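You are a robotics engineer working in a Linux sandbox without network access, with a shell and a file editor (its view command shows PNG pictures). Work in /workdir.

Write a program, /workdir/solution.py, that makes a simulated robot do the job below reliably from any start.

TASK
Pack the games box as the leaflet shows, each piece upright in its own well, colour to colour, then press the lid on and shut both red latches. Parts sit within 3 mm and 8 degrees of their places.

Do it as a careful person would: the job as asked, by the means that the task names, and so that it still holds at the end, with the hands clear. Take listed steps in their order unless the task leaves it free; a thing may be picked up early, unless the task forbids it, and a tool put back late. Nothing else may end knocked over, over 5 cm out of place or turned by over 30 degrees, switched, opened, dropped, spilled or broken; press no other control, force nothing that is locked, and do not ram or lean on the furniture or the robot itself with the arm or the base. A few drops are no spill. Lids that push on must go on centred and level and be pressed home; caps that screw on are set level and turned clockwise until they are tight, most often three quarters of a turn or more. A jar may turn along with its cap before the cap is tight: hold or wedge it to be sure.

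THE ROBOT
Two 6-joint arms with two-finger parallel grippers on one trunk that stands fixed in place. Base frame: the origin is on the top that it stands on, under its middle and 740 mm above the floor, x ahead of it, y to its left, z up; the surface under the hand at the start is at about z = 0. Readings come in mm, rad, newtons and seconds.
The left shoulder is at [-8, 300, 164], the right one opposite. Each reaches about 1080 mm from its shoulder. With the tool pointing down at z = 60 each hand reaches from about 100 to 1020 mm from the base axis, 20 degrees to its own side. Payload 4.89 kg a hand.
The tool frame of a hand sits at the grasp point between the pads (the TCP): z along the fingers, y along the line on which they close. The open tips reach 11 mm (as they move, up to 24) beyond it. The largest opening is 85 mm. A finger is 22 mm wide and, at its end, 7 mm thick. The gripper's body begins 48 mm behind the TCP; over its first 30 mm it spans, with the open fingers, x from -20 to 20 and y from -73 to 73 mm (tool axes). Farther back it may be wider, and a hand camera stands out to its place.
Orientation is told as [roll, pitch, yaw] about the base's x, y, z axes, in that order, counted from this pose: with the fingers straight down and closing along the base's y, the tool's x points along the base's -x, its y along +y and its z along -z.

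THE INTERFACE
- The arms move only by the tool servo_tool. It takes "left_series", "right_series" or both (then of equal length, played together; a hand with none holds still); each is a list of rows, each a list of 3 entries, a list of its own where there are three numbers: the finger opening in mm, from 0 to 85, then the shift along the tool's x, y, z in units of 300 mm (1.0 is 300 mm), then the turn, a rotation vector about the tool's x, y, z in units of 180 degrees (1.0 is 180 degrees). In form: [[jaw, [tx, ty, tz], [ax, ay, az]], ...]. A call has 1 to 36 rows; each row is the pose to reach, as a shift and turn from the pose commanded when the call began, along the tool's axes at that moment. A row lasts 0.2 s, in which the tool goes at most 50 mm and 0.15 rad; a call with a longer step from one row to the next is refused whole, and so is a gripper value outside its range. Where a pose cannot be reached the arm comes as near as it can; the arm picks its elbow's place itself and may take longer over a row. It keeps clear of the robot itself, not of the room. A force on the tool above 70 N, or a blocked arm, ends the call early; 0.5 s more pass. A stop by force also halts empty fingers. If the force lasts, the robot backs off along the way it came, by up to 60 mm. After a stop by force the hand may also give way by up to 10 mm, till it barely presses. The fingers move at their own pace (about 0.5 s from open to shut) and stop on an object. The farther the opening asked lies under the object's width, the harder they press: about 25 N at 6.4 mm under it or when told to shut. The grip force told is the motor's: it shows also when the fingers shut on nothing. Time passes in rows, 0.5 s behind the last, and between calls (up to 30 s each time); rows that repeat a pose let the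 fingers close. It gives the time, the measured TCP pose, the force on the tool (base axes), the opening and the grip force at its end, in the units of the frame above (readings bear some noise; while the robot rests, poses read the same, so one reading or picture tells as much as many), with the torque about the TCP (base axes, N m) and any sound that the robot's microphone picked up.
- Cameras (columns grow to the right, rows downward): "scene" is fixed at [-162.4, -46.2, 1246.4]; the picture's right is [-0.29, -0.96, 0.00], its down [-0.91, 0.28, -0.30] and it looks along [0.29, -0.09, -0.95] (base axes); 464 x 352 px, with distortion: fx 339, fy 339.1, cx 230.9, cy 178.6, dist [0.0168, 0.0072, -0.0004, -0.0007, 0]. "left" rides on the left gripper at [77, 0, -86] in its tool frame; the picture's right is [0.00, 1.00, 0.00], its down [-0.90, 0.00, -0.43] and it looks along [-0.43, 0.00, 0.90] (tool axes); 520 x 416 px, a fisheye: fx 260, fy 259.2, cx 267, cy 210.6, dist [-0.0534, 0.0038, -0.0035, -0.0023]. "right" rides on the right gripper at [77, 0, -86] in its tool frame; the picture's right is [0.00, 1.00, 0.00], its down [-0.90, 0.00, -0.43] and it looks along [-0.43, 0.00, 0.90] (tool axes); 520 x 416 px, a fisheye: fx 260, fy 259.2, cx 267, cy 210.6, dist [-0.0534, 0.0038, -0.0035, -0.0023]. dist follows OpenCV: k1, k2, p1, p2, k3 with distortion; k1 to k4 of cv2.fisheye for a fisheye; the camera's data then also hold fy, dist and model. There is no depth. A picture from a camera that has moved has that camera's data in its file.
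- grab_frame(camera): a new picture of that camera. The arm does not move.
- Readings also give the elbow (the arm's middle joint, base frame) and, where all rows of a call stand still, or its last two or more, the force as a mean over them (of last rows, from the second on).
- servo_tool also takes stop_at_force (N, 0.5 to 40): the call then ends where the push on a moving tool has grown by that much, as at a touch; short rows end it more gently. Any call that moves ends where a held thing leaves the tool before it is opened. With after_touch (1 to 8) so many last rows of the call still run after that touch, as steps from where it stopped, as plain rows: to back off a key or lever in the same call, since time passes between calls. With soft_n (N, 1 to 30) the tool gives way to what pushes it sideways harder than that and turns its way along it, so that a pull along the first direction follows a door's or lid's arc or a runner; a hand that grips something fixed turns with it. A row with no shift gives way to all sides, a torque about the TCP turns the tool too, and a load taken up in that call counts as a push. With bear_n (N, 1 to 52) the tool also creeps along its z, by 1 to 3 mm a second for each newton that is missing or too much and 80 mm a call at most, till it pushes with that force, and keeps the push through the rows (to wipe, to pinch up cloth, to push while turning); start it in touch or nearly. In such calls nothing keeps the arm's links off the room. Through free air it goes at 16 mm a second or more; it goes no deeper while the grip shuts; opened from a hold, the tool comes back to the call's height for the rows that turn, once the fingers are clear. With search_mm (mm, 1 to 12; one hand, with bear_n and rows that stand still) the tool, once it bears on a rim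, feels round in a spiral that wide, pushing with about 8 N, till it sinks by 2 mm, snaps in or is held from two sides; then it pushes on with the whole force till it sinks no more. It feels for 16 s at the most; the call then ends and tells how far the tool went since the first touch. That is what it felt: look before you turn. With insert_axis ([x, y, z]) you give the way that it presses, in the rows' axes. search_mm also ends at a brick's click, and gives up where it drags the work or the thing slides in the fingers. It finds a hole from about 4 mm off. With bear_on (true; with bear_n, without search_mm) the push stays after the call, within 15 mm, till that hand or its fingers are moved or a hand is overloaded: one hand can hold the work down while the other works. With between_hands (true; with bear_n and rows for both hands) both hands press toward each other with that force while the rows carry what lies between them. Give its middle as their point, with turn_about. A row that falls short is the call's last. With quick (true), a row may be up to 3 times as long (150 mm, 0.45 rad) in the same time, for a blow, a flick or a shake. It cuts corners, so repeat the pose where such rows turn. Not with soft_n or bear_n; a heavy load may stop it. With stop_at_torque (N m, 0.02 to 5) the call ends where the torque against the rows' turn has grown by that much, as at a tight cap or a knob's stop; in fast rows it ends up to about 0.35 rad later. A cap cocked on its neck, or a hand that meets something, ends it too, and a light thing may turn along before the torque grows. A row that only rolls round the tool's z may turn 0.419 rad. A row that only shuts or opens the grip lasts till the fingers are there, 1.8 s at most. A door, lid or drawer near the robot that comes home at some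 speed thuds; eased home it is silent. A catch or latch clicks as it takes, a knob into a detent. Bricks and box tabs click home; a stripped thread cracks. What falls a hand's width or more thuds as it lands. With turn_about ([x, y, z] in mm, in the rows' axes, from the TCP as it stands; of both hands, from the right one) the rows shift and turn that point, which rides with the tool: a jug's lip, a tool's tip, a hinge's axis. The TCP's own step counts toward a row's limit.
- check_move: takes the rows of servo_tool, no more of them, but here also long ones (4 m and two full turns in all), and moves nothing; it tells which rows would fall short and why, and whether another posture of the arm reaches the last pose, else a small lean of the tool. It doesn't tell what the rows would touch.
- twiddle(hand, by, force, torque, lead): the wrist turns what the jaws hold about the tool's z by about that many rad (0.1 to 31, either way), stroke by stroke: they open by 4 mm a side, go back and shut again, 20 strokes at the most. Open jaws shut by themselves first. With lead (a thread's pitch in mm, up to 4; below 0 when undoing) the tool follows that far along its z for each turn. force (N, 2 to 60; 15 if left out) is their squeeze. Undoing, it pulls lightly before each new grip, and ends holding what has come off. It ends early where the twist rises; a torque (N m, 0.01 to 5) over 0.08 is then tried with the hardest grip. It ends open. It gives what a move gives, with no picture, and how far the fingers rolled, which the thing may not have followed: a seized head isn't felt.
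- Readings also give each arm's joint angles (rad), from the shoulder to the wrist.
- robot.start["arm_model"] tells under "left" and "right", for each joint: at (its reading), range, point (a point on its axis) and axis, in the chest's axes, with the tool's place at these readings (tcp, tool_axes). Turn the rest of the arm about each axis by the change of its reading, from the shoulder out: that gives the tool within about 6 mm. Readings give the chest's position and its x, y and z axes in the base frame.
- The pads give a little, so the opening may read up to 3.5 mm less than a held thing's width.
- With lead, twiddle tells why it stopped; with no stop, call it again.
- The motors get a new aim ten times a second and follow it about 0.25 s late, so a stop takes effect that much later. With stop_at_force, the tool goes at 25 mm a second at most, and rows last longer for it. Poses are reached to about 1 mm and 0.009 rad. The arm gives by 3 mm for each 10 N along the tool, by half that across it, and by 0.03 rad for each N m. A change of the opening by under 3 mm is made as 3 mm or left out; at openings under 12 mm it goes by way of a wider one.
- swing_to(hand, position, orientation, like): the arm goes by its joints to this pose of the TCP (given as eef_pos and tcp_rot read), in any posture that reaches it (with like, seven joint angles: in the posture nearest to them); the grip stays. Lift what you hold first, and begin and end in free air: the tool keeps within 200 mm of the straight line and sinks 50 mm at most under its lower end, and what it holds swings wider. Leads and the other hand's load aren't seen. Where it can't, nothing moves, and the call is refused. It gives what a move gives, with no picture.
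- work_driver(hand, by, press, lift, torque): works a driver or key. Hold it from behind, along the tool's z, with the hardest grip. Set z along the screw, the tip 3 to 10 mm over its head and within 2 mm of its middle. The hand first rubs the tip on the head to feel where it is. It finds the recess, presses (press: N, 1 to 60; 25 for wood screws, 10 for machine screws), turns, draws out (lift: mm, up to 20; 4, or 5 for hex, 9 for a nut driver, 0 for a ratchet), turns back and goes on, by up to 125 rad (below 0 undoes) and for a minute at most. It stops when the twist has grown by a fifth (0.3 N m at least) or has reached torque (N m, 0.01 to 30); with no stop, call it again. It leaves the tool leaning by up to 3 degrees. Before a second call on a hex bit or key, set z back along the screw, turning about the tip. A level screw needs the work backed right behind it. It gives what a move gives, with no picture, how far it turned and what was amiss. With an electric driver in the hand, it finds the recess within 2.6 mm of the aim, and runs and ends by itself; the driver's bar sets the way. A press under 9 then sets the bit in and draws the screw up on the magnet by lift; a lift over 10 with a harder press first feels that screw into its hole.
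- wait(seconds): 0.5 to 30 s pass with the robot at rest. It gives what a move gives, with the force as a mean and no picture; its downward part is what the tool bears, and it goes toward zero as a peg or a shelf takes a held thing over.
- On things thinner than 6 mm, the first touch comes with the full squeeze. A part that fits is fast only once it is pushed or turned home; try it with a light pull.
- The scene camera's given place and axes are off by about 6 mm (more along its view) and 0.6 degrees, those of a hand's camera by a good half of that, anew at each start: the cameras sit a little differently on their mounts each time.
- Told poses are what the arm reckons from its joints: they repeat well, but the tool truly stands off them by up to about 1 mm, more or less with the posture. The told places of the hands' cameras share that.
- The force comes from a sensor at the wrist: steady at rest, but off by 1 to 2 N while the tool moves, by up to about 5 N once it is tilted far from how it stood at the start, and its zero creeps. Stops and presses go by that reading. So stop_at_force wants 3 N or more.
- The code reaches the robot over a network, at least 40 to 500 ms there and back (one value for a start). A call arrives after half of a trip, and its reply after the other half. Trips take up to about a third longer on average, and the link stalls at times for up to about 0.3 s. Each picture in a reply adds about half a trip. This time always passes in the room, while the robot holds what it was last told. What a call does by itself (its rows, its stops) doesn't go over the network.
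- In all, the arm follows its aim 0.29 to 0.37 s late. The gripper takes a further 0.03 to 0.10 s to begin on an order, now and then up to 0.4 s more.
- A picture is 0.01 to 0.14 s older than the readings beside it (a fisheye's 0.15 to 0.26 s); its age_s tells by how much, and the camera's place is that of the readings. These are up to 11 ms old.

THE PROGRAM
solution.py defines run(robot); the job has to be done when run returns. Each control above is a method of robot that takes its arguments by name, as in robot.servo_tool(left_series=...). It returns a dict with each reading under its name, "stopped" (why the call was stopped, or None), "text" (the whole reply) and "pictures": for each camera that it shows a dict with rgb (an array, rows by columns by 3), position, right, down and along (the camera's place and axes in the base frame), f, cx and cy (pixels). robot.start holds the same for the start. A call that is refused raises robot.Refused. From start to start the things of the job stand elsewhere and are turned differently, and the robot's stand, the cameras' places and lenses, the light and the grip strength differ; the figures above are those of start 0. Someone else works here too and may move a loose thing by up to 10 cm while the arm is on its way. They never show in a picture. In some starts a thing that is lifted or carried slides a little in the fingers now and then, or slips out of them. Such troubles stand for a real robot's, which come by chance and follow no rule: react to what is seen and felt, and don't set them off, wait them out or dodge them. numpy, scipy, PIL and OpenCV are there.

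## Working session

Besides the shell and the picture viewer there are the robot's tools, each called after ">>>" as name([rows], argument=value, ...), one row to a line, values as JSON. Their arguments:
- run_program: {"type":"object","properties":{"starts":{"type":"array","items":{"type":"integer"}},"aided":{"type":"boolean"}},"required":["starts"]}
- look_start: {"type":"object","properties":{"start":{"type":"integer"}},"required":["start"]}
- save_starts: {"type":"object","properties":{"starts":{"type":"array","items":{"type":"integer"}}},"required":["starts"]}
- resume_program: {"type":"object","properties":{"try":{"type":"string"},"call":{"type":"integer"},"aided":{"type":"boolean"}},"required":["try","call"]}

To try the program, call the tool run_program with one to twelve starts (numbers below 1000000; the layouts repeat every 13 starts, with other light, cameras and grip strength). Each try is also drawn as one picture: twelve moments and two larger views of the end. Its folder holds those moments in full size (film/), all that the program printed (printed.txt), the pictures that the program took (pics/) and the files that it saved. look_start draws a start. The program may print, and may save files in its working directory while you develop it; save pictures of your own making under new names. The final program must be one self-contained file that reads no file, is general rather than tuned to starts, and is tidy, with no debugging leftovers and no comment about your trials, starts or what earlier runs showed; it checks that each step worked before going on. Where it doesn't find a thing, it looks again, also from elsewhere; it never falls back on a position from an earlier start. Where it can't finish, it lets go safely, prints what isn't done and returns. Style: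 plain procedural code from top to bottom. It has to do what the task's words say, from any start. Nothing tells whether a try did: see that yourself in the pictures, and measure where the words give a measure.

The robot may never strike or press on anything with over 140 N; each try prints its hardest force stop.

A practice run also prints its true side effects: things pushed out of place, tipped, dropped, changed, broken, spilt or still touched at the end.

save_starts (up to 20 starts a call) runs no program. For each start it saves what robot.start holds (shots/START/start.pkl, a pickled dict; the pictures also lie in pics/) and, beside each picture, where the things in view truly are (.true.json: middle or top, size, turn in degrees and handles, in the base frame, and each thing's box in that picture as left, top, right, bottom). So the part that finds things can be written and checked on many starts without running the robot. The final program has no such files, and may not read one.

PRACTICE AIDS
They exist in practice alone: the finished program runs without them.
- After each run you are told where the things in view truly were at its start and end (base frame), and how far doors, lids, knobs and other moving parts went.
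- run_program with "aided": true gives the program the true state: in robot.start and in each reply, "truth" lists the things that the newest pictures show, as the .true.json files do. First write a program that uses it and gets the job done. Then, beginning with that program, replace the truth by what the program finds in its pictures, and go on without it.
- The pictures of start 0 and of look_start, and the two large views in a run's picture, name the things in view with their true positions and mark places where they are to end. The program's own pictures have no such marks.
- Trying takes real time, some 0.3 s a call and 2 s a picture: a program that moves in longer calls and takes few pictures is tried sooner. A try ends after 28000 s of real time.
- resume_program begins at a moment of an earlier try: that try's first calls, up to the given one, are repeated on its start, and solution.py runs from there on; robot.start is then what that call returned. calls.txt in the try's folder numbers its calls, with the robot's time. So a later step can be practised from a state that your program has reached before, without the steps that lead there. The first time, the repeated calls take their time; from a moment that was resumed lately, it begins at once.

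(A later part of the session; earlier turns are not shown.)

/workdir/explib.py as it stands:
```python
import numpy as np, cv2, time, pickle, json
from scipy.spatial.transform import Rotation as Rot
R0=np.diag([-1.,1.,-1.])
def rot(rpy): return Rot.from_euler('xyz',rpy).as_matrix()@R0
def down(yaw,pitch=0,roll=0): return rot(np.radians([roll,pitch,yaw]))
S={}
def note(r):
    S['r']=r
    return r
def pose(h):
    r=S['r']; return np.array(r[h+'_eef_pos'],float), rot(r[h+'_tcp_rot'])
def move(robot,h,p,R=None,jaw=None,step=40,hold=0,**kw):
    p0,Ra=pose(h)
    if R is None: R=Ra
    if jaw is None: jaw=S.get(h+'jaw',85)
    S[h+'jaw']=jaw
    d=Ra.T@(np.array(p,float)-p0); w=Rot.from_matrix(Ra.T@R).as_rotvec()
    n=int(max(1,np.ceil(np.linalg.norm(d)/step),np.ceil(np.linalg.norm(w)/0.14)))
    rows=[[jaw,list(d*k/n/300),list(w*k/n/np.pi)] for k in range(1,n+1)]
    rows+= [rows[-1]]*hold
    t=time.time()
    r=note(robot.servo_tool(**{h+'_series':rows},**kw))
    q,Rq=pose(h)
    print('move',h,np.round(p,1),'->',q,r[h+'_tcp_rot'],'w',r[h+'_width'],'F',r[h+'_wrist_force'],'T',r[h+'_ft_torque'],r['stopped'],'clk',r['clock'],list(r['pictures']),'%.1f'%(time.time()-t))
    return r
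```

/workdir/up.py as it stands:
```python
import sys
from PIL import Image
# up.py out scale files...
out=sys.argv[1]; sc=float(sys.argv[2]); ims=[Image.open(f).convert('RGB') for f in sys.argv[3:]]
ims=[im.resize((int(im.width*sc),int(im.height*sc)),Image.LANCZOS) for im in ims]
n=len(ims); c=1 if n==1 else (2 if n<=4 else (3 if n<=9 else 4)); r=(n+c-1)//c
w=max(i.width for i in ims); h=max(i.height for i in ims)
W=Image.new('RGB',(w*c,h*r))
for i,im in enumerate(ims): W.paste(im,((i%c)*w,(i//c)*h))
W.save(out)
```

```bash
cd /workdir; ls runs/003_start4 runs/003_start4/pics; head -30 runs/003_start4/printed.txt; head -20 runs/003_start4/calls.txt; python3 -c "
from PIL import Image
import glob
f=sorted(glob.glob('runs/003_start4/pics/*left.png'))
f=[x for x in f if '000_' not in x]
print(f)
for nm,fs in (('a',f[:4]),('b',f[4:8])):
    W=Image.new('RGB',(2*1000,2*700))
    for i,x in enumerate(fs):
        im=Image.open(x).crop((60,0,460,280)).rotate(180).resize((1000,700),Image.LANCZOS)
        W.paste(im,((i%2)*1000,(i//2)*700))
    W.save('v/%s.png'%nm)
"
```

```text
runs/003_start4:
calls.txt
film
film.png
pics
printed.txt
solution.py

runs/003_start4/pics:
000_left.json
000_left.png
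000_right.json
000_right.png
000_scene.json
000_scene.png
003_left.json
003_left.png
005_left.json
005_left.png
008_left.json
008_left.png
010_left.json
010_left.png
012_left.json
012_left.png
014_left.json
014_left.png
017_left.json
017_left.png
019_left.json
019_left.png
023_right.json
023_right.png
025_right.json
025_right.png
027_left.json
027_left.png
029_left.json
029_left.png
032_left.json
032_left.png
['Refused', '_answer', '_n', 'start']
move left [430 330 300] -> [430.2 329.7 300.2] [0.002, -0.002, 0.0] w 85.2 F [-0.2, 0.1, -0.5] T [0.0, -0.01, -0.01] None clk 1.1 [] 0.9
clock: 1.1
left_eef_pos: [430.2, 329.7, 300.2]
left_tcp_rot: [0.002, -0.002, 0.0]
left_wrist_force: [-0.2, 0.1, -0.5]
left_ft_torque: [0.0, -0.01, -0.01]
left_width: 85.2
left_gripper_force: 0.0
left_joint angles: [-0.119, -0.323, 0.0, 1.958, 1.637, 1.573, -0.119]
left_elbow: [-73.0, 397.0, 567.0]
right_eef_pos: [543.8, -139.6, 305.1]
right_tcp_rot: [0.0, 0.0, 0.0]
right_wrist_force: [0.1, -0.1, 0.1]
right_ft_torque: [0.01, 0.01, 0.0]
right_width: 85.2
right_gripper_force: 0.1
right_joint angles: [0.283, 0.124, 0.0, 1.545, 1.67, 1.571, 0.283]
right_elbow: [108.9, -398.1, 586.0]
left joints allow a turn about the tool's z of: [2.793, -3.142]
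chest position: [0.0, 0.1, 164.0]
chest axes: [[1.0, 0.0, 0.0], [0.0, 1.0, 0.0], [0.0, 0.0, 1.0]]
move left [535.7 320.  253.9] -> [535.6 320.2 253.2] [-0.007, -0.66, 0.003] w 85.2 F [-0.7, 0.5, -0.7] T [-0.04, -0.13, -0.06] None clk 3.0 [] 1.2
move left [535.7 220.  253.9] -> [535.3 219.9 253.7] [0.007, -0.665, -0.002] w 85.2 F [-0.9, 0.7, -1.0] T [-0.06, -0.16, -0.09] None clk 4.6 [] 0.7
move left [535.7 120.  253.9] -> [536.  120.  253.9] [-0.002, -0.665, -0.004] w 85.2 F [-0.6, 1.1, -1.5] T [-0.11, -0.18, -0.13] None clk 6.2 [] 0.9
move left [535.7  20.  253.9] -> [535.9  20.  253.8] [0.0, -0.665, 0.005] w 85.2 F [-0.6, 1.1, -0.8] T [-0.11, -0.11, -0.13] None clk 7.8 [] 0.9
move left [494.9  20.  173.9] -> [494.5  20.4 173.9] [-0.003, -0.66, 0.0] w 85.2 F [-0.3, 0.7, -0.4] T [-0.05, -0.06, -0.07] None clk 9.4 [] 0.9
move left [494.9 120.  173.9] -> [495.  119.6 174.6] [0.0, -0.66, 0.002] w 85.2 F [-0.7, 0.4, -1.0] T [-0.02, -0.14, -0.07] None clk 11.0 [] 0.9
move left [494.9 220.  173.9] -> [495.3 220.1 173.6] [0.0, -0.66, 0.002] w 85.2 F [-0.9, 0.2, -0.7] T [0.0, -0.15, -0.04] None clk 12.7 [] 1.0
move left [494.9 320.  173.9] -> [494.5 319.7 174.9] [-0.002, -0.67, 0.0] w 85.2 F [-0.3, 0.2, -1.2] T [0.0, -0.14, -0.05] None clk 14.3 [] 1.2
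1 1.1 s servo_tool
2 3.0 s servo_tool
3 3.1 s grab_frame
4 4.6 s servo_tool
5 4.7 s grab_frame
6 6.2 s servo_tool
7 6.3 s grab_frame
8 7.8 s servo_tool
9 7.9 s grab_frame
10 9.4 s servo_tool
11 9.5 s grab_frame
12 11.0 s servo_tool
13 11.1 s grab_frame
14 12.7 s servo_tool
15 12.7 s grab_frame
16 14.3 s servo_tool
17 14.3 s grab_frame
18 16.1 s servo_tool
19 17.8 s servo_tool
20 17.8 s grab_frame
['runs/003_start4/pics/003_left.png', 'runs/003_start4/pics/005_left.png', 'runs/003_start4/pics/008_left.png', 'runs/003_start4/pics/010_left.png', 'runs/003_start4/pics/012_left.png', 'runs/003_start4/pics/014_left.png', 'runs/003_start4/pics/017_left.png', 'runs/003_start4/pics/019_left.png', 'runs/003_start4/pics/027_left.png', 'runs/003_start4/pics/029_left.png', 'runs/003_start4/pics/032_left.png']
```

View /workdir/v/a.png

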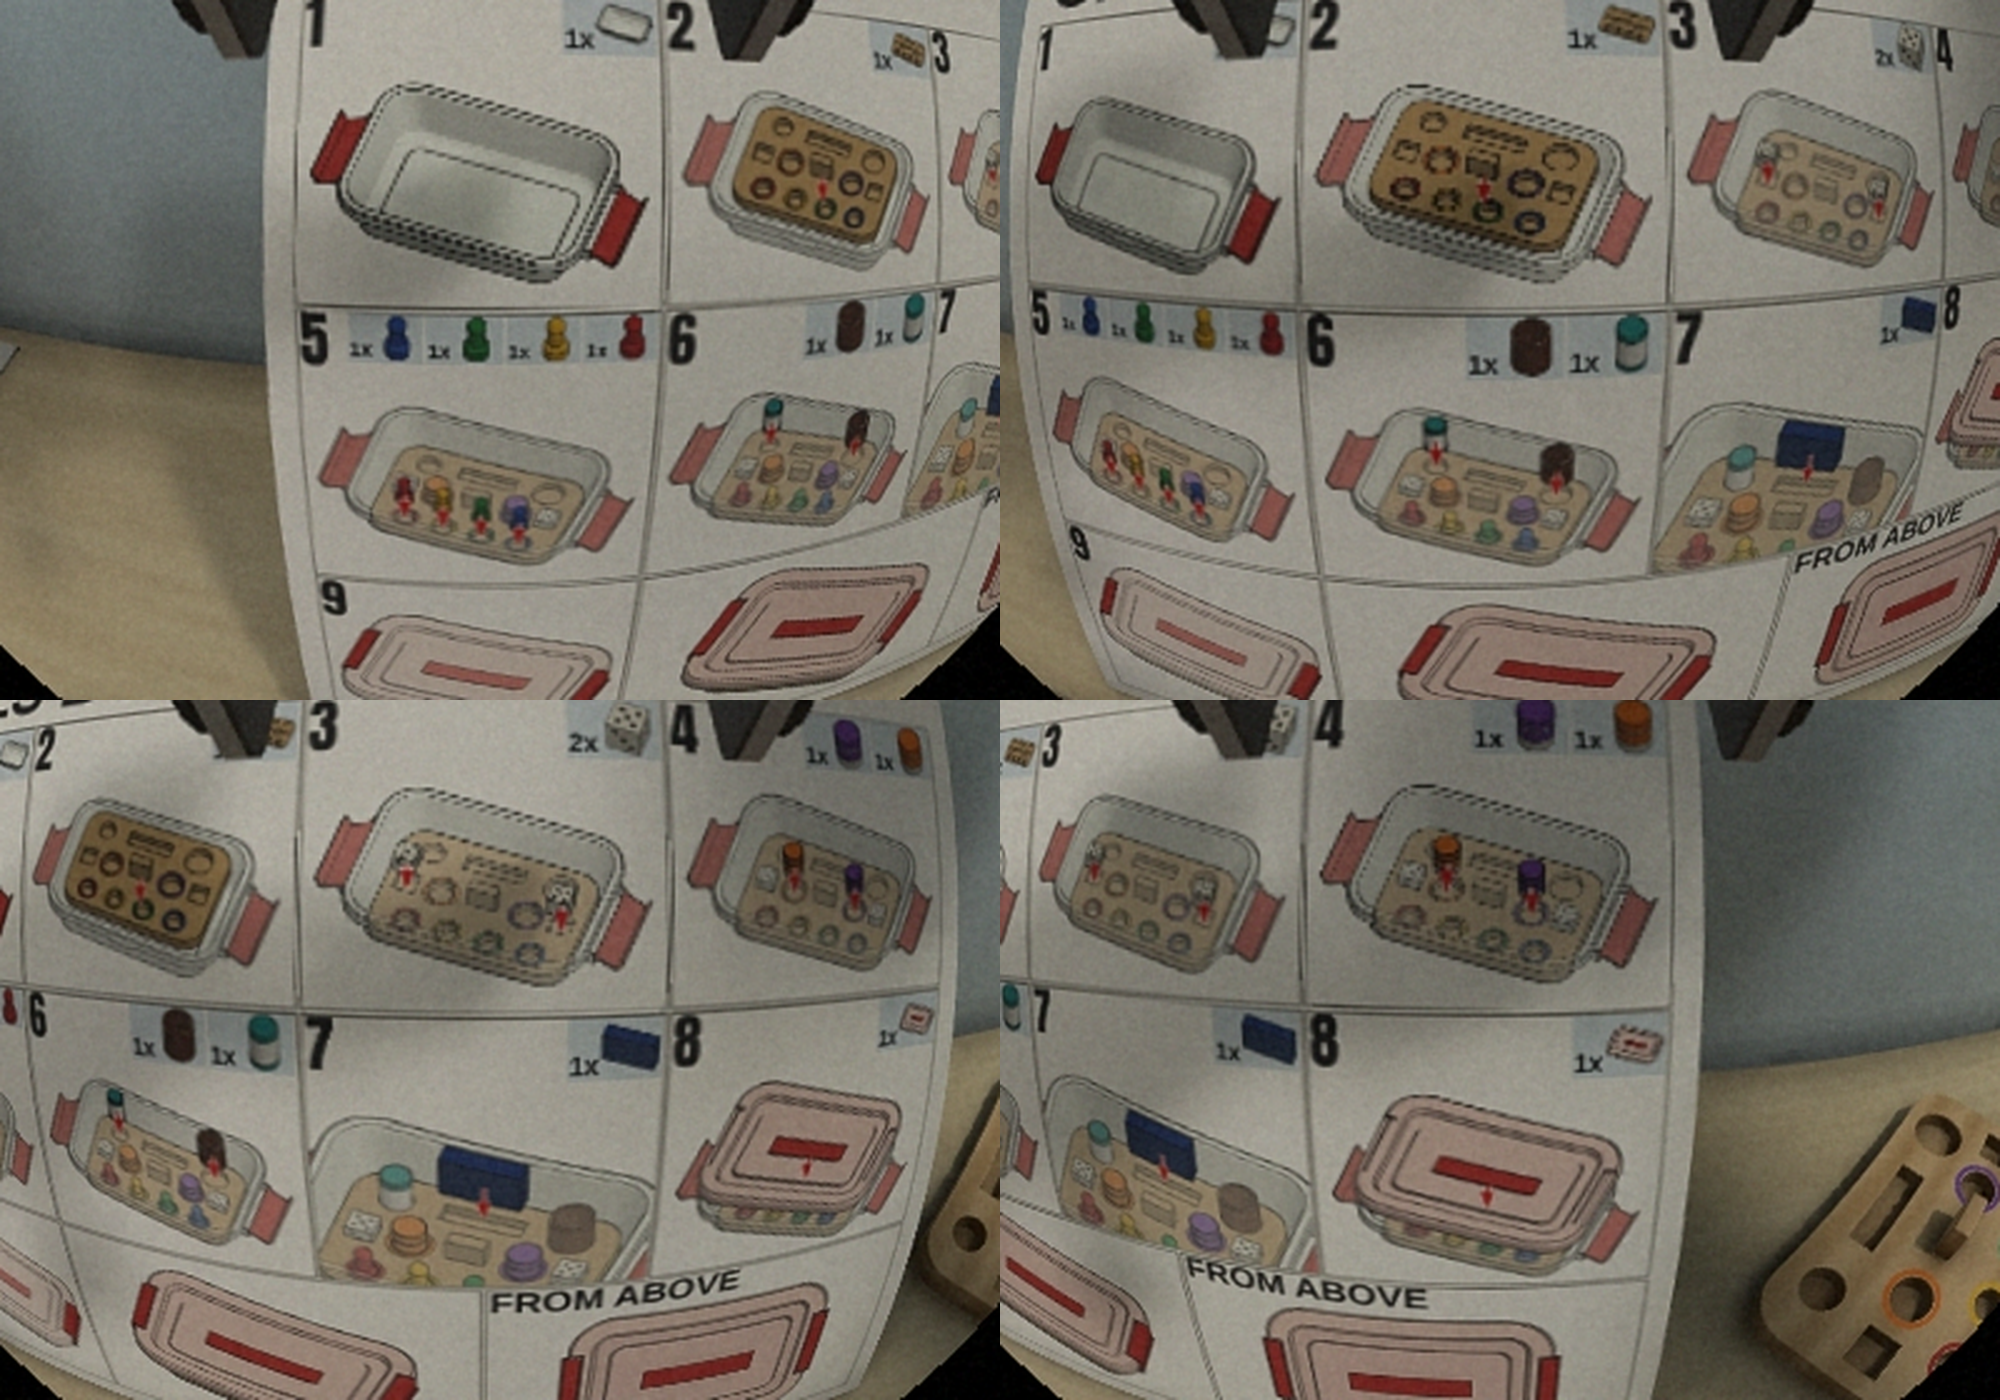

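```bash
cd /workdir; P=runs/003_start4/pics; python3 up.py v/a.png 1.8 $P/025_right.png $P/027_left.png $P/029_left.png $P/032_left.png; python3 -c "
from PIL import Image
W=Image.new('RGB',(1800,800))
W.paste(Image.open('$P/003_left.png').crop((170,150,330,260)).rotate(180).resize((900,620),Image.LANCZOS),(0,0))
W.paste(Image.open('$P/019_left.png').crop((170,60,330,170)).rotate(180).resize((900,620),Image.LANCZOS),(900,0))
W.crop((0,0,1800,620)).save('v/b.png')"
```

```text
(no output)
```

View /workdir/v/a.png

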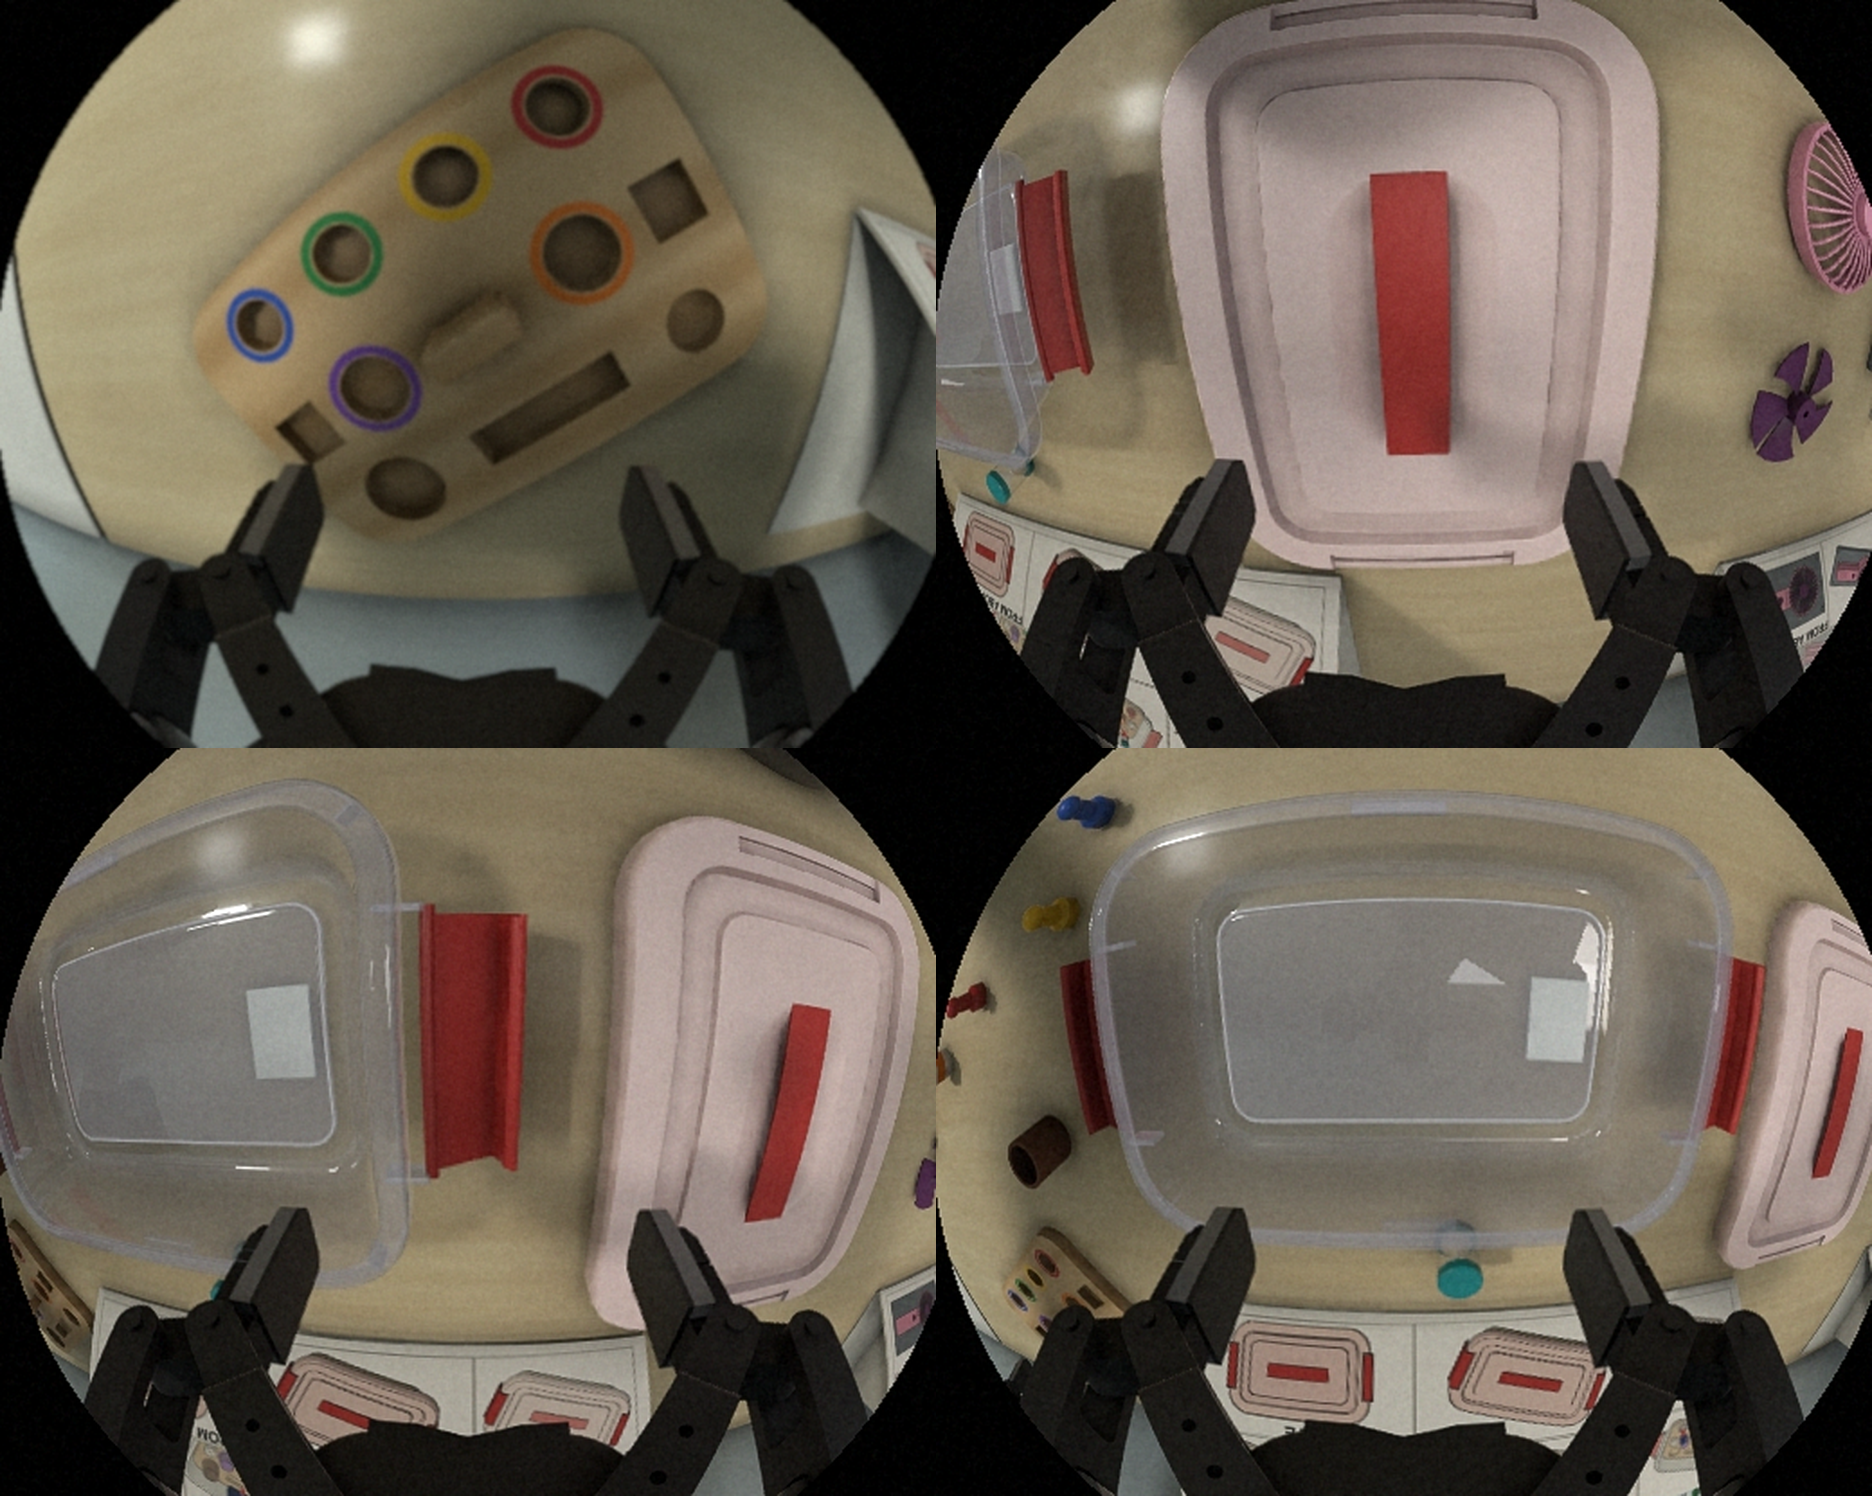

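View /workdir/v/b.png

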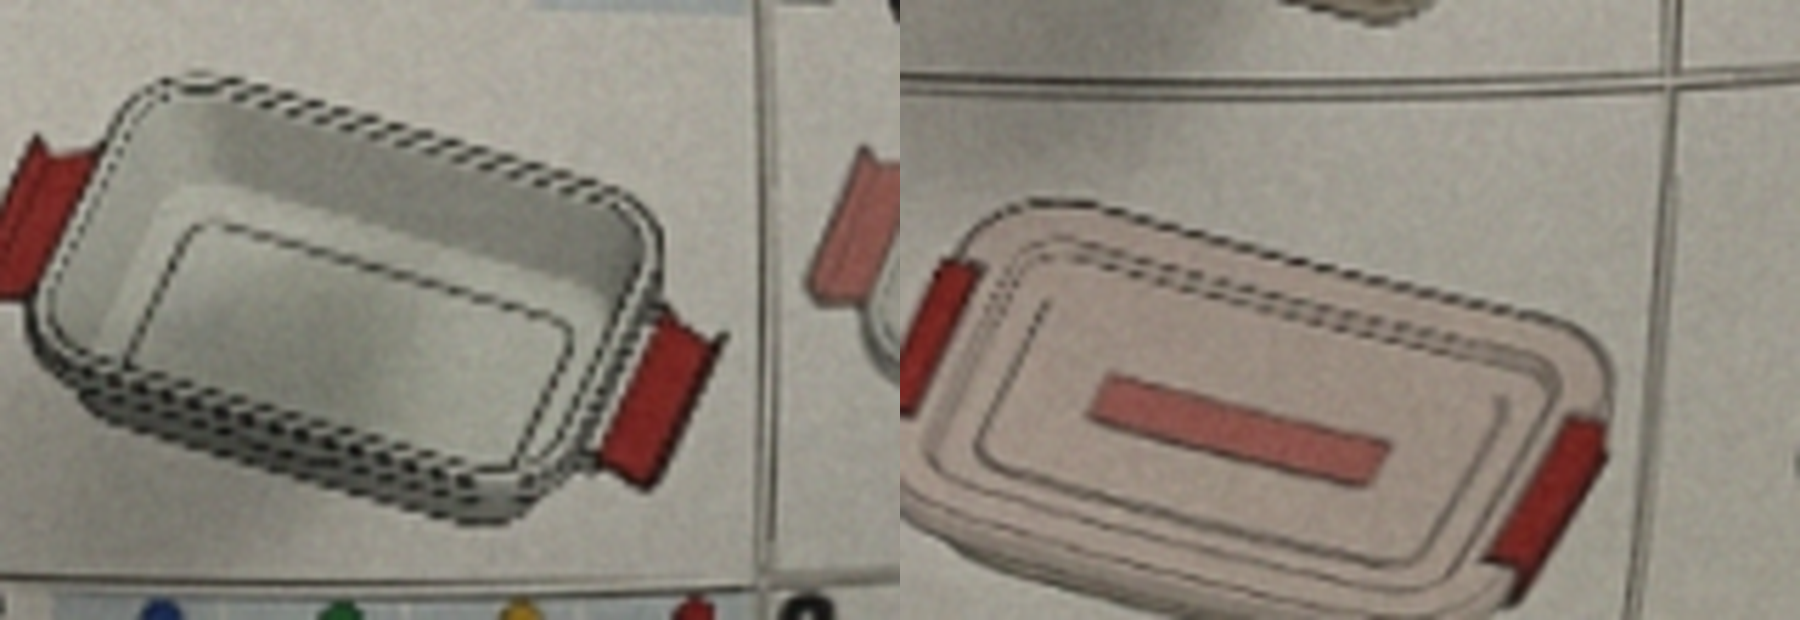

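```bash
cd /workdir; cat >> explib.py <<'E'
SH=[]
def snap(robot,h,tag=''):
    g=robot.grab_frame(camera=h)
    p,R=pose(h)
    SH.append(dict(pic=g['pictures'][h],p=p,R=R,tag=tag,hand=h,width=S['r'][h+'_width'],truth=g.get('truth')))
    pickle.dump(SH,open('shots.pkl','wb'))
    return g['pictures'][h]
CAM=np.array([77,0,-86.])
def look(robot,h,target,yaw,pitch,dist,tag='',off=0):
    # camera axis (turned by off degrees) through target
    R=Rot.from_euler('z',yaw,degrees=True).as_matrix()@down(0,pitch)
    a=np.radians(25.4+off)
    ax=R@np.array([-np.sin(a),0,np.cos(a)])
    p=np.array(target,float)-ax*dist-R@CAM
    move(robot,h,p,R,hold=2)
    return snap(robot,h,tag)
E
cat explib.py > solution.py; cat >> solution.py <<'E'
def run(robot):
    note(robot.start)
    move(robot,'right',[450,-650,330],down(-30))
    move(robot,'left',[430,200,300],down(0))
    move(robot,'left',[450,-200,250],down(0))
    I=[530,-213,20]
    for yaw,pitch,dist,off in ((0,0,200,0),(-45,0,170,-15),(-90,0,200,0),(-135,0,160,-15),(-180,0,200,0),(-145,-20,190,0),(-55,-30,200,0),(35,-25,200,0),(35,25,150,0),(90,0,220,-10)):
        look(robot,'left',I,yaw,pitch,dist,'insert',off)
    move(robot,'left',[400,-200,200],down(0))
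    # pieces
    for nm,t,yaw in (('shaker',[342,-121,20],-90),('orange',[273,-268,17],-90),('red',[231,-183,20],-120),('yellow',[200,-73,20],-170)):
        look(robot,'left',t,yaw,0,150,nm,-15)
        look(robot,'left',t,yaw,0,150,nm,5)
        q,R=pose('left'); move(robot,'left',[q[0],q[1],170],R)
    move(robot,'left',[330,-50,200],down(-90))
    # latch from its side
    for yaw,pitch,dist in ((0,0,160),(0,-35,200),(-90,0,170),(-180,-35,200),(-180,0,160)):
        look(robot,'left',[276,-25,45],yaw,pitch,dist,'latch')
    move(robot,'left',[330,-50,200],down(-90))
    move(robot,'left',[330,120,200],down(0))
    for yaw,pitch,dist in ((0,0,200),(-90,0,220),(-180,0,220),(90,0,220)):
        look(robot,'left',[276,120,30],yaw,pitch,dist,'box',-15)
    look(robot,'left',[404,145,21],90,0,160,'timer',0)
    move(robot,'left',[330,200,200],down(0))
    look(robot,'left',[404,145,21],0,0,180,'timer',0)
    move(robot,'left',[350,300,200],down(60))
    for yaw,pitch,dist in ((90,0,180),(90,-30,200),(0,0,200),(-90,0,170)):
        look(robot,'left',[330,425,20],yaw,pitch,dist,'lid')
E
```

```text
(no output)
```

>>> run_program(starts=[4], aided=true)

```text
start 4: the program ran to its end; ended at 105 s after 79 calls; force stops 0; side effects: none; picture: runs/004_start4/film.png
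truly, at the start (base frame, mm): games box middle [276.0, 120.0, 29.0], turned -90.0 degrees; wooden insert middle [530.0, -213.0, 19.0], turned -55.0 degrees; pawn middle [231.0, -183.0, 20.0], turned 109.0 degrees; pawn middle [200.0, -73.0, 20.0], turned -31.0 degrees; pawn middle [66.0, -42.0, 20.0], turned 0.0 degrees; pawn middle [144.0, -49.0, 20.0], turned 98.0 degrees; die middle [96.0, 138.0, 11.0], turned -3.0 degrees; counter tub middle [273.0, -268.0, 17.0], turned -15.0 degrees; die middle [29.0, -132.0, 11.0], turned -55.0 degrees; counter tub middle [94.0, 87.0, 17.0], turned -65.0 degrees; sand timer middle [404.0, 145.0, 21.0], turned 77.0 degrees; card pack middle [43.0, -230.0, 21.0], turned -86.0 degrees; dice shaker middle [342.0, -121.0, 20.0], turned -142.0 degrees; games box lid middle [310.0, 425.0, 10.0], turned -178.0 degrees; games box leaflet middle [564.0, 172.0, 133.0], turned -90.0 degrees; games box left latch middle [276.0, 272.0, 32.0], turned to 118.0 degrees (shut 0.0, open 120.0)
truly, at the end (base frame, mm): games box middle [276.0, 120.0, 29.0], turned -90.0 degrees; wooden insert middle [492.0, -285.0, 19.0], turned -53.0 degrees; pawn middle [231.0, -183.0, 20.0], turned 109.0 degrees; pawn middle [200.0, -73.0, 20.0], turned -31.0 degrees; pawn middle [66.0, -42.0, 20.0], turned 0.0 degrees; pawn middle [144.0, -49.0, 20.0], turned 98.0 degrees; die middle [96.0, 138.0, 11.0], turned -3.0 degrees; counter tub middle [273.0, -268.0, 17.0], turned -15.0 degrees; die middle [29.0, -132.0, 11.0], turned -55.0 degrees; counter tub middle [94.0, 87.0, 17.0], turned -65.0 degrees; sand timer middle [404.0, 145.0, 21.0], turned 77.0 degrees; card pack middle [43.0, -230.0, 21.0], turned -86.0 degrees; dice shaker middle [342.0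, -121.0, 20.0], turned -142.0 degrees; games box lid middle [310.0, 425.0, 10.0], turned -178.0 degrees; games box left latch middle [276.0, 272.0, 32.0], turned to 118.0 degrees (shut 0.0, open 120.0); fan rotor middle [355.0, 655.0, 7.0], turned -90.0 degrees
truly, parts that move: games box left latch turns from 0 (shut) to 120 (open) degrees: 118 at the start, 118 to 118 on the way, 118 at the end; games box right latch turns from 0 (shut) to 120 (open) degrees: 118 at the start, 118 to 118 on the way, 118 at the end
-1.0] T [-0.01, -0.08, -0.04] None clk 66.6 [] 2.2
move left [276.  -29.1 112.6] -> [276.1 -29.4 113.6] [0.002, -0.004, -1.567] w 85.2 F [-0.7, -0.3, -0.5] T [0.04, -0.1, 0.0] None clk 70.3 [] 2.8
move left [337.5 -25.  117.5] -> [337.  -25.  117.1] [-0.002, -0.611, -3.14] w 85.2 F [0.1, -1.0, 0.8] T [0.1, -0.09, -0.08] None clk 73.9 [] 2.6
move left [267.6 -25.  103.5] -> [268.1 -24.6 103.6] [-0.004, 0.0, 3.136] w 85.2 F [-0.1, -0.1, -0.3] T [0.02, -0.02, 0.01] None clk 76.2 [] 1.4
move left [330 -50 200] -> [330.  -49.9 200. ] [0.001, -0.003, -1.567] w 85.2 F [-0.5, -0.2, -0.4] T [0.02, -0.07, 0.0] None clk 79.4 [] 2.5
move left [330 120 200] -> [329.4 119.8 200.4] [0.002, 0.002, -0.002] w 85.2 F [-0.3, -0.9, -0.2] T [0.15, -0.05, 0.0] None clk 82.5 [] 2.5
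move left [316.9 120.  140.7] -> [317.5 120.  140.9] [0.0, -0.005, 0.005] w 85.2 F [0.2, -0.1, 0.1] T [0.02, 0.03, 0.0] None clk 84.0 [] 1.1
move left [276.   82.7 160.4] -> [276.2  82.8 160.4] [-0.004, -0.002, -1.573] w 85.2 F [0.0, 0.2, -0.1] T [-0.02, 0.0, 0.01] None clk 87.6 [] 2.8
move left [238.7 120.  160.4] -> [238.5 119.8 160.7] [0.0, 0.002, 3.138] w 85.2 F [0.1, -0.6, -0.7] T [0.1, 0.0, 0.0] None clk 91.2 [] 2.6
move left [276.  157.3 160.4] -> [249.9 131.  159.9] [-0.007, -0.004, 2.625] w 85.2 F [0.3, -0.4, 0.0] T [0.07, 0.03, 0.01] None clk 93.1 [] 0.9
move left [404.  153.4  79.5] -> [250.  129.8 159.6] [-0.012, 0.004, 2.625] w 85.2 F [-0.3, 0.1, -0.4] T [0.0, -0.04, 0.01] None clk 94.1 [] 0.6
move left [330 200 200] -> [250.  129.8 159.6] [-0.012, 0.004, 2.616] w 85.2 F [-0.3, 0.1, -0.5] T [-0.02, -0.04, 0.0] None clk 95.1 [] 1.0
move left [403.8 145.   97.6] -> [249.9 128.9 159.6] [-0.012, 0.004, 2.616] w 85.2 F [-0.3, -0.1, 0.1] T [0.01, -0.04, 0.01] None clk 96.0 [] 0.9
move left [350 300 200] -> [249.9 128.8 159.6] [-0.019, -0.002, 2.608] w 85.2 F [-0.4, -0.2, -0.3] T [0.02, -0.06, 0.01] None clk 97.0 [] 0.8
move left [330.  424.8  96.6] -> [249.9 128.8 159.6] [-0.019, -0.002, 2.608] w 85.2 F [-0.6, -0.2, -0.2] T [0.02, -0.08, 0.01] None clk 97.9 [] 0.6
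move left [330.  370.1  97.6] -> [248.6 129.4 159.7] [-0.031, -0.001, 2.608] w 85.2 F [0.1, -0.2, -0.7] T [0.04, 0.03, 0.01] None clk 99.0 [] 1.1
move left [321.2 425.  114.7] -> [248.5 129.5 158.7] [-0.028, -0.002, 2.607] w 85.2 F [-0.2, -0.4, 0.0] T [0.07, -0.03, 0.01] None clk 100.0 [] 0.5
move left [330.  420.9  87.6] -> [331.7 420.4  88.3] [0.0, 0.001, -1.576] w 85.2 F [-0.9, -0.7, -0.2] T [0.1, -0.13, 0.01] None clk 104.5 [] 3.4
```

```bash
cd /workdir; cut -c1-130 runs/004_start4/printed.txt | head -32; cat > cam.py <<'E'
import numpy as np, cv2, pickle
def axes(pic): return np.array([pic['right'],pic['down'],pic['along']],float)
def project(pic,P):
    q=(np.asarray(P,float)-pic['position'])@axes(pic).T
    r=np.hypot(q[...,0],q[...,1])+1e-9; t=np.arctan2(r,q[...,2]); k=pic['dist']; t2=t*t
    d=t*(1+t2*(k[0]+t2*(k[1]+t2*(k[2]+t2*k[3]))))/r
    return np.stack([pic['f']*d*q[...,0]+pic['cx'],pic['fy']*d*q[...,1]+pic['cy']],-1)
def rays(pic,uv):
    uv=np.asarray(uv,float); x=(uv[...,0]-pic['cx'])/pic['f']; y=(uv[...,1]-pic['cy'])/pic['fy']
    d=np.hypot(x,y)+1e-9; t=d.copy(); k=pic['dist']
    for _ in range(8):
        t2=t*t; t=d/(1+t2*(k[0]+t2*(k[1]+t2*(k[2]+t2*k[3]))))
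    s=np.sin(t)/d
    return np.stack([x*s,y*s,np.cos(t)],-1)@axes(pic)
def onz(pic,uv,z):
    r=rays(pic,uv); return pic['position']+r*((z-pic['position'][2])/r[...,2:3])
def plane(pic,o,ex,ey,w,h,res):
    xs=np.arange(-w,w+1e-6,res); ys=np.arange(h,-h-1e-6,-res)
    P=np.array(o,float)+xs[None,:,None]*np.array(ex,float)+ys[:,None,None]*np.array(ey,float)
    uv=project(pic,P).astype(np.float32)
    return cv2.remap(pic['rgb'],uv[...,0],uv[...,1],cv2.INTER_CUBIC)
def grid(im,w,h,res,step=10):
    im=im.copy()
    for x in range(-int(w//step)*step,int(w)+1,step):
        for y in range(-int(h//step)*step,int(h)+1,step):
            u,v=int(round((x+w)/res)),int(round((h-y)/res))
            cv2.drawMarker(im,(u,v),(0,255,255) if x and y else (255,0,255),cv2.MARKER_CROSS,5 if (x%50 or y%50) else 11,1)
    return im
def sheet(ims,cols,out,sc=1):
    ims=[cv2.resize(i,None,fx=sc,fy=sc,interpolation=cv2.INTER_CUBIC if sc>1 else cv2.INTER_AREA) if sc!=1 else i for i in ims]
    h=max(i.shape[0] for i in ims); w=max(i.shape[1] for i in ims); rows=(len(ims)+cols-1)//cols
    W=np.zeros((h*rows,w*cols,3),np.uint8)
    for k,i in enumerate(ims): W[(k//cols)*h:(k//cols)*h+i.shape[0],(k%cols)*w:(k%cols)*w+i.shape[1]]=i
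    cv2.imwrite(out,W[...,::-1])
E
python3 -c "
from cam import *
S=pickle.load(open('runs/004_start4/shots.pkl','rb'))
for i,s in enumerate(S): print(i,s['tag'],[t['centre'] for t in s['truth'] if t['name']=='wooden insert'],end='; ')
sheet([s['pic']['rgb'] for s in S[:12]],4,'v/a.png',0.9)
"
```

```text
move right [ 450 -650  330] -> [ 449.7 -650.1  330.1] [0.002, 0.002, -0.522] w 85.2 F [-0.2, 0.4, 0.9] T [-0.06, -0.01, -0.02] Non
move left [430 200 300] -> [429.7 200.  299.7] [0.003, 0.0, 0.0] w 85.2 F [-0.4, 0.2, -0.5] T [-0.02, -0.06, 0.0] None clk 5.0 [] 
move left [ 450 -200  250] -> [ 450.3 -200.   251.2] [0.002, 0.0, 0.0] w 85.2 F [-0.3, -0.1, 0.2] T [0.01, -0.04, 0.0] None clk 8.
move left [ 521.2 -213.   114.7] -> [ 521.3 -213.5  114.9] [-0.005, 0.002, 0.0] w 85.2 F [-0.5, -0.1, 0.1] T [0.01, -0.09, 0.0] No
move left [ 562.7 -245.7  101.2] -> [ 562.9 -245.7  101.2] [0.002, 0.0, -0.787] w 85.2 F [-0.9, 0.0, -0.1] T [0.01, -0.12, -0.01] 
move left [ 530.  -204.2  114.7] -> [ 529.9 -204.2  114.6] [0.002, -0.005, -1.571] w 85.2 F [0.1, -0.7, -0.3] T [0.1, 0.01, 0.0] N
move left [ 496.  -247.    91.4] -> [ 495.5 -247.5   91.5] [-0.003, 0.004, -2.351] w 85.2 F [0.3, 0.2, -0.1] T [-0.01, 0.04, 0.0] 
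move left [ 538.8 -213.   114.7] -> [ 539.8 -213.2  114.2] [-0.002, -0.005, 3.14] w 85.2 F [-0.9, -0.5, -0.3] T [0.07, -0.13, -0.0
move left [ 557.5 -193.8   98.9] -> [ 557.1 -193.5   99.1] [0.002, -0.347, -2.536] w 85.2 F [0.3, -0.9, 0.6] T [0.12, 0.01, -0.03]
move left [ 498.5 -168.    97.6] -> [ 498.8 -168.7   98.5] [-0.002, -0.527, -0.955] w 85.2 F [1.6, -0.2, -0.4] T [0.02, 0.21, -0.0
move left [ 490.7 -240.5  102.1] -> [ 489.7 -239.6  101.8] [-0.004, -0.44, 0.613] w 85.2 F [-1.2, 0.2, -0.8] T [0.03, -0.2, -0.08]
move left [ 556.5 -194.4   59.5] -> [ 556.6 -195.    59.2] [0.003, 0.443, 0.609] w 85.2 F [0.9, -1.7, 0.2] T [0.21, 0.11, -0.1] No
move left [ 530.  -194.4  146.1] -> [ 529.8 -194.4  145.3] [-0.006, -0.002, 1.572] w 85.2 F [0.1, -0.1, -0.6] T [0.03, 0.02, 0.0] 
move left [ 400 -200  200] -> [ 400.4 -200.4  201.5] [0.002, 0.002, -0.003] w 85.2 F [-0.3, -0.1, -0.4] T [0.03, -0.03, 0.0] None 
move left [ 342.  -170.9   81.5] -> [ 341.9 -170.5   81.4] [-0.002, 0.002, -1.564] w 85.2 F [-0.2, -0.3, -0.1] T [0.05, -0.03, 0.0
move left [ 342.  -122.1   63.4] -> [ 342.  -122.5   63.3] [-0.002, 0.002, -1.571] w 85.2 F [-0.4, -0.4, -0.1] T [0.05, -0.07, 0.0
move left [ 342.  -122.5  170. ] -> [ 341.7 -122.7  170.1] [-0.002, 0.0, -1.571] w 85.2 F [-0.3, 0.0, -0.4] T [-0.01, -0.05, -0.01
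move left [ 273.  -317.9   78.5] -> [ 293.3 -258.6  105.7] [0.0, 0.002, -1.571] w 85.2 F [0.1, -0.2, -0.2] T [0.03, 0.02, 0.01] No
move left [ 273.  -269.1   60.4] -> [ 293.4 -258.3  105.8] [0.0, -0.002, -1.571] w 85.2 F [-0.2, 0.0, -0.1] T [0.01, -0.02, 0.0] N
move left [ 293.4 -258.3  170. ] -> [ 293.4 -258.4  108. ] [0.0, -0.002, -1.571] w 85.2 F [-0.1, -0.1, -0.6] T [0.03, -0.02, 0.0] 
move left [ 206.  -226.2   81.5] -> [ 293.4 -258.4  107.9] [0.0, -0.002, -1.571] w 85.2 F [0.0, -0.1, -0.6] T [0.03, -0.01, 0.0] N
move left [ 230.5 -183.9   63.4] -> [ 230.7 -183.4   62.5] [0.002, -0.006, -2.101] w 85.2 F [0.2, -0.4, 0.0] T [0.07, 0.01, 0.01] 
move left [ 230.7 -183.4  170. ] -> [ 230.9 -184.2  170.2] [0.0, -0.002, -2.1] w 85.2 F [-0.2, -0.5, -0.7] T [0.08, -0.02, -0.01] 
move left [150.8 -81.7  81.5] -> [150.7 -81.9  82. ] [0.0, 0.004, -2.965] w 85.2 F [0.0, -0.9, -0.4] T [0.12, -0.02, 0.01] None cl
move left [198.9 -73.2  63.4] -> [198.2 -73.5  62.6] [-0.002, -0.005, -2.965] w 85.2 F [-0.9, 0.3, 0.2] T [-0.04, -0.13, 0.01] Non
move left [198.2 -73.5 170. ] -> [198.  -72.5 170.4] [0.0, -0.004, -2.965] w 85.2 F [-0.6, -0.2, -0.9] T [0.05, -0.09, -0.02] None
move left [330 -50 200] -> [330.3 -51.1 199.9] [0.004, 0.004, -1.571] w 85.2 F [-0.6, -0.2, -0.7] T [0.03, -0.1, 0.0] None clk 60.
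move left [284.4 -25.  103.5] -> [284.3 -24.7 103.8] [0.0, 0.002, -0.004] w 85.2 F [0.0, -0.5, 0.3] T [0.1, -0.01, 0.01] None clk 
move left [214.5 -25.  117.5] -> [214.4 -25.  117.1] [-0.005, -0.607, 0.003] w 85.2 F [-0.2, 0.2, -1.0] T [-0.01, -0.08, -0.04] No
move left [276.  -29.1 112.6] -> [276.1 -29.4 113.6] [0.002, -0.004, -1.567] w 85.2 F [-0.7, -0.3, -0.5] T [0.04, -0.1, 0.0] None 
move left [337.5 -25.  117.5] -> [337.  -25.  117.1] [-0.002, -0.611, -3.14] w 85.2 F [0.1, -1.0, 0.8] T [0.1, -0.09, -0.08] None 
move left [267.6 -25.  103.5] -> [268.1 -24.6 103.6] [-0.004, 0.0, 3.136] w 85.2 F [-0.1, -0.1, -0.3] T [0.02, -0.02, 0.01] None c
0 insert [[492.0, -285.0, 19.0]]; 1 insert [[492.0, -285.0, 19.0]]; 2 insert [[492.0, -285.0, 19.0]]; 3 insert [[492.0, -285.0, 19.0]]; 4 insert [[492.0, -285.0, 19.0]]; 5 insert [[492.0, -285.0, 19.0]]; 6 insert [[492.0, -285.0, 19.0]]; 7 insert [[492.0, -285.0, 19.0]]; 8 insert [[492.0, -285.0, 19.0]]; 9 insert [[492.0, -285.0, 19.0]]; 10 shaker [[492.0, -285.0, 19.0]]; 11 shaker [[492.0, -285.0, 19.0]]; 12 orange [[492.0, -285.0, 19.0]]; 13 orange [[492.0, -285.0, 19.0]]; 14 red [[492.0, -285.0, 19.0]]; 15 red [[492.0, -285.0, 19.0]]; 16 yellow [[492.0, -285.0, 19.0]]; 17 yellow [[492.0, -285.0, 19.0]]; 18 latch [[492.0, -285.0, 19.0]]; 19 latch [[492.0, -285.0, 19.0]]; 20 latch [[492.0, -285.0, 19.0]]; 21 latch [[492.0, -285.0, 19.0]]; 22 latch [[492.0, -285.0, 19.0]]; 23 box [[492.0, -285.0, 19.0]]; 24 box [[492.0, -285.0, 19.0]]; 25 box [[492.0, -285.0, 19.0]]; 26 box [[492.0, -285.0, 19.0]]; 27 timer [[492.0, -285.0, 19.0]]; 28 timer [[492.0, -285.0, 19.0]]; 29 lid [[492.0, -285.0, 19.0]]; 30 lid [[492.0, -285.0, 19.0]]; 31 lid [[492.0, -285.0, 19.0]]; 32 lid [[492.0, -285.0, 19.0]]; 
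```

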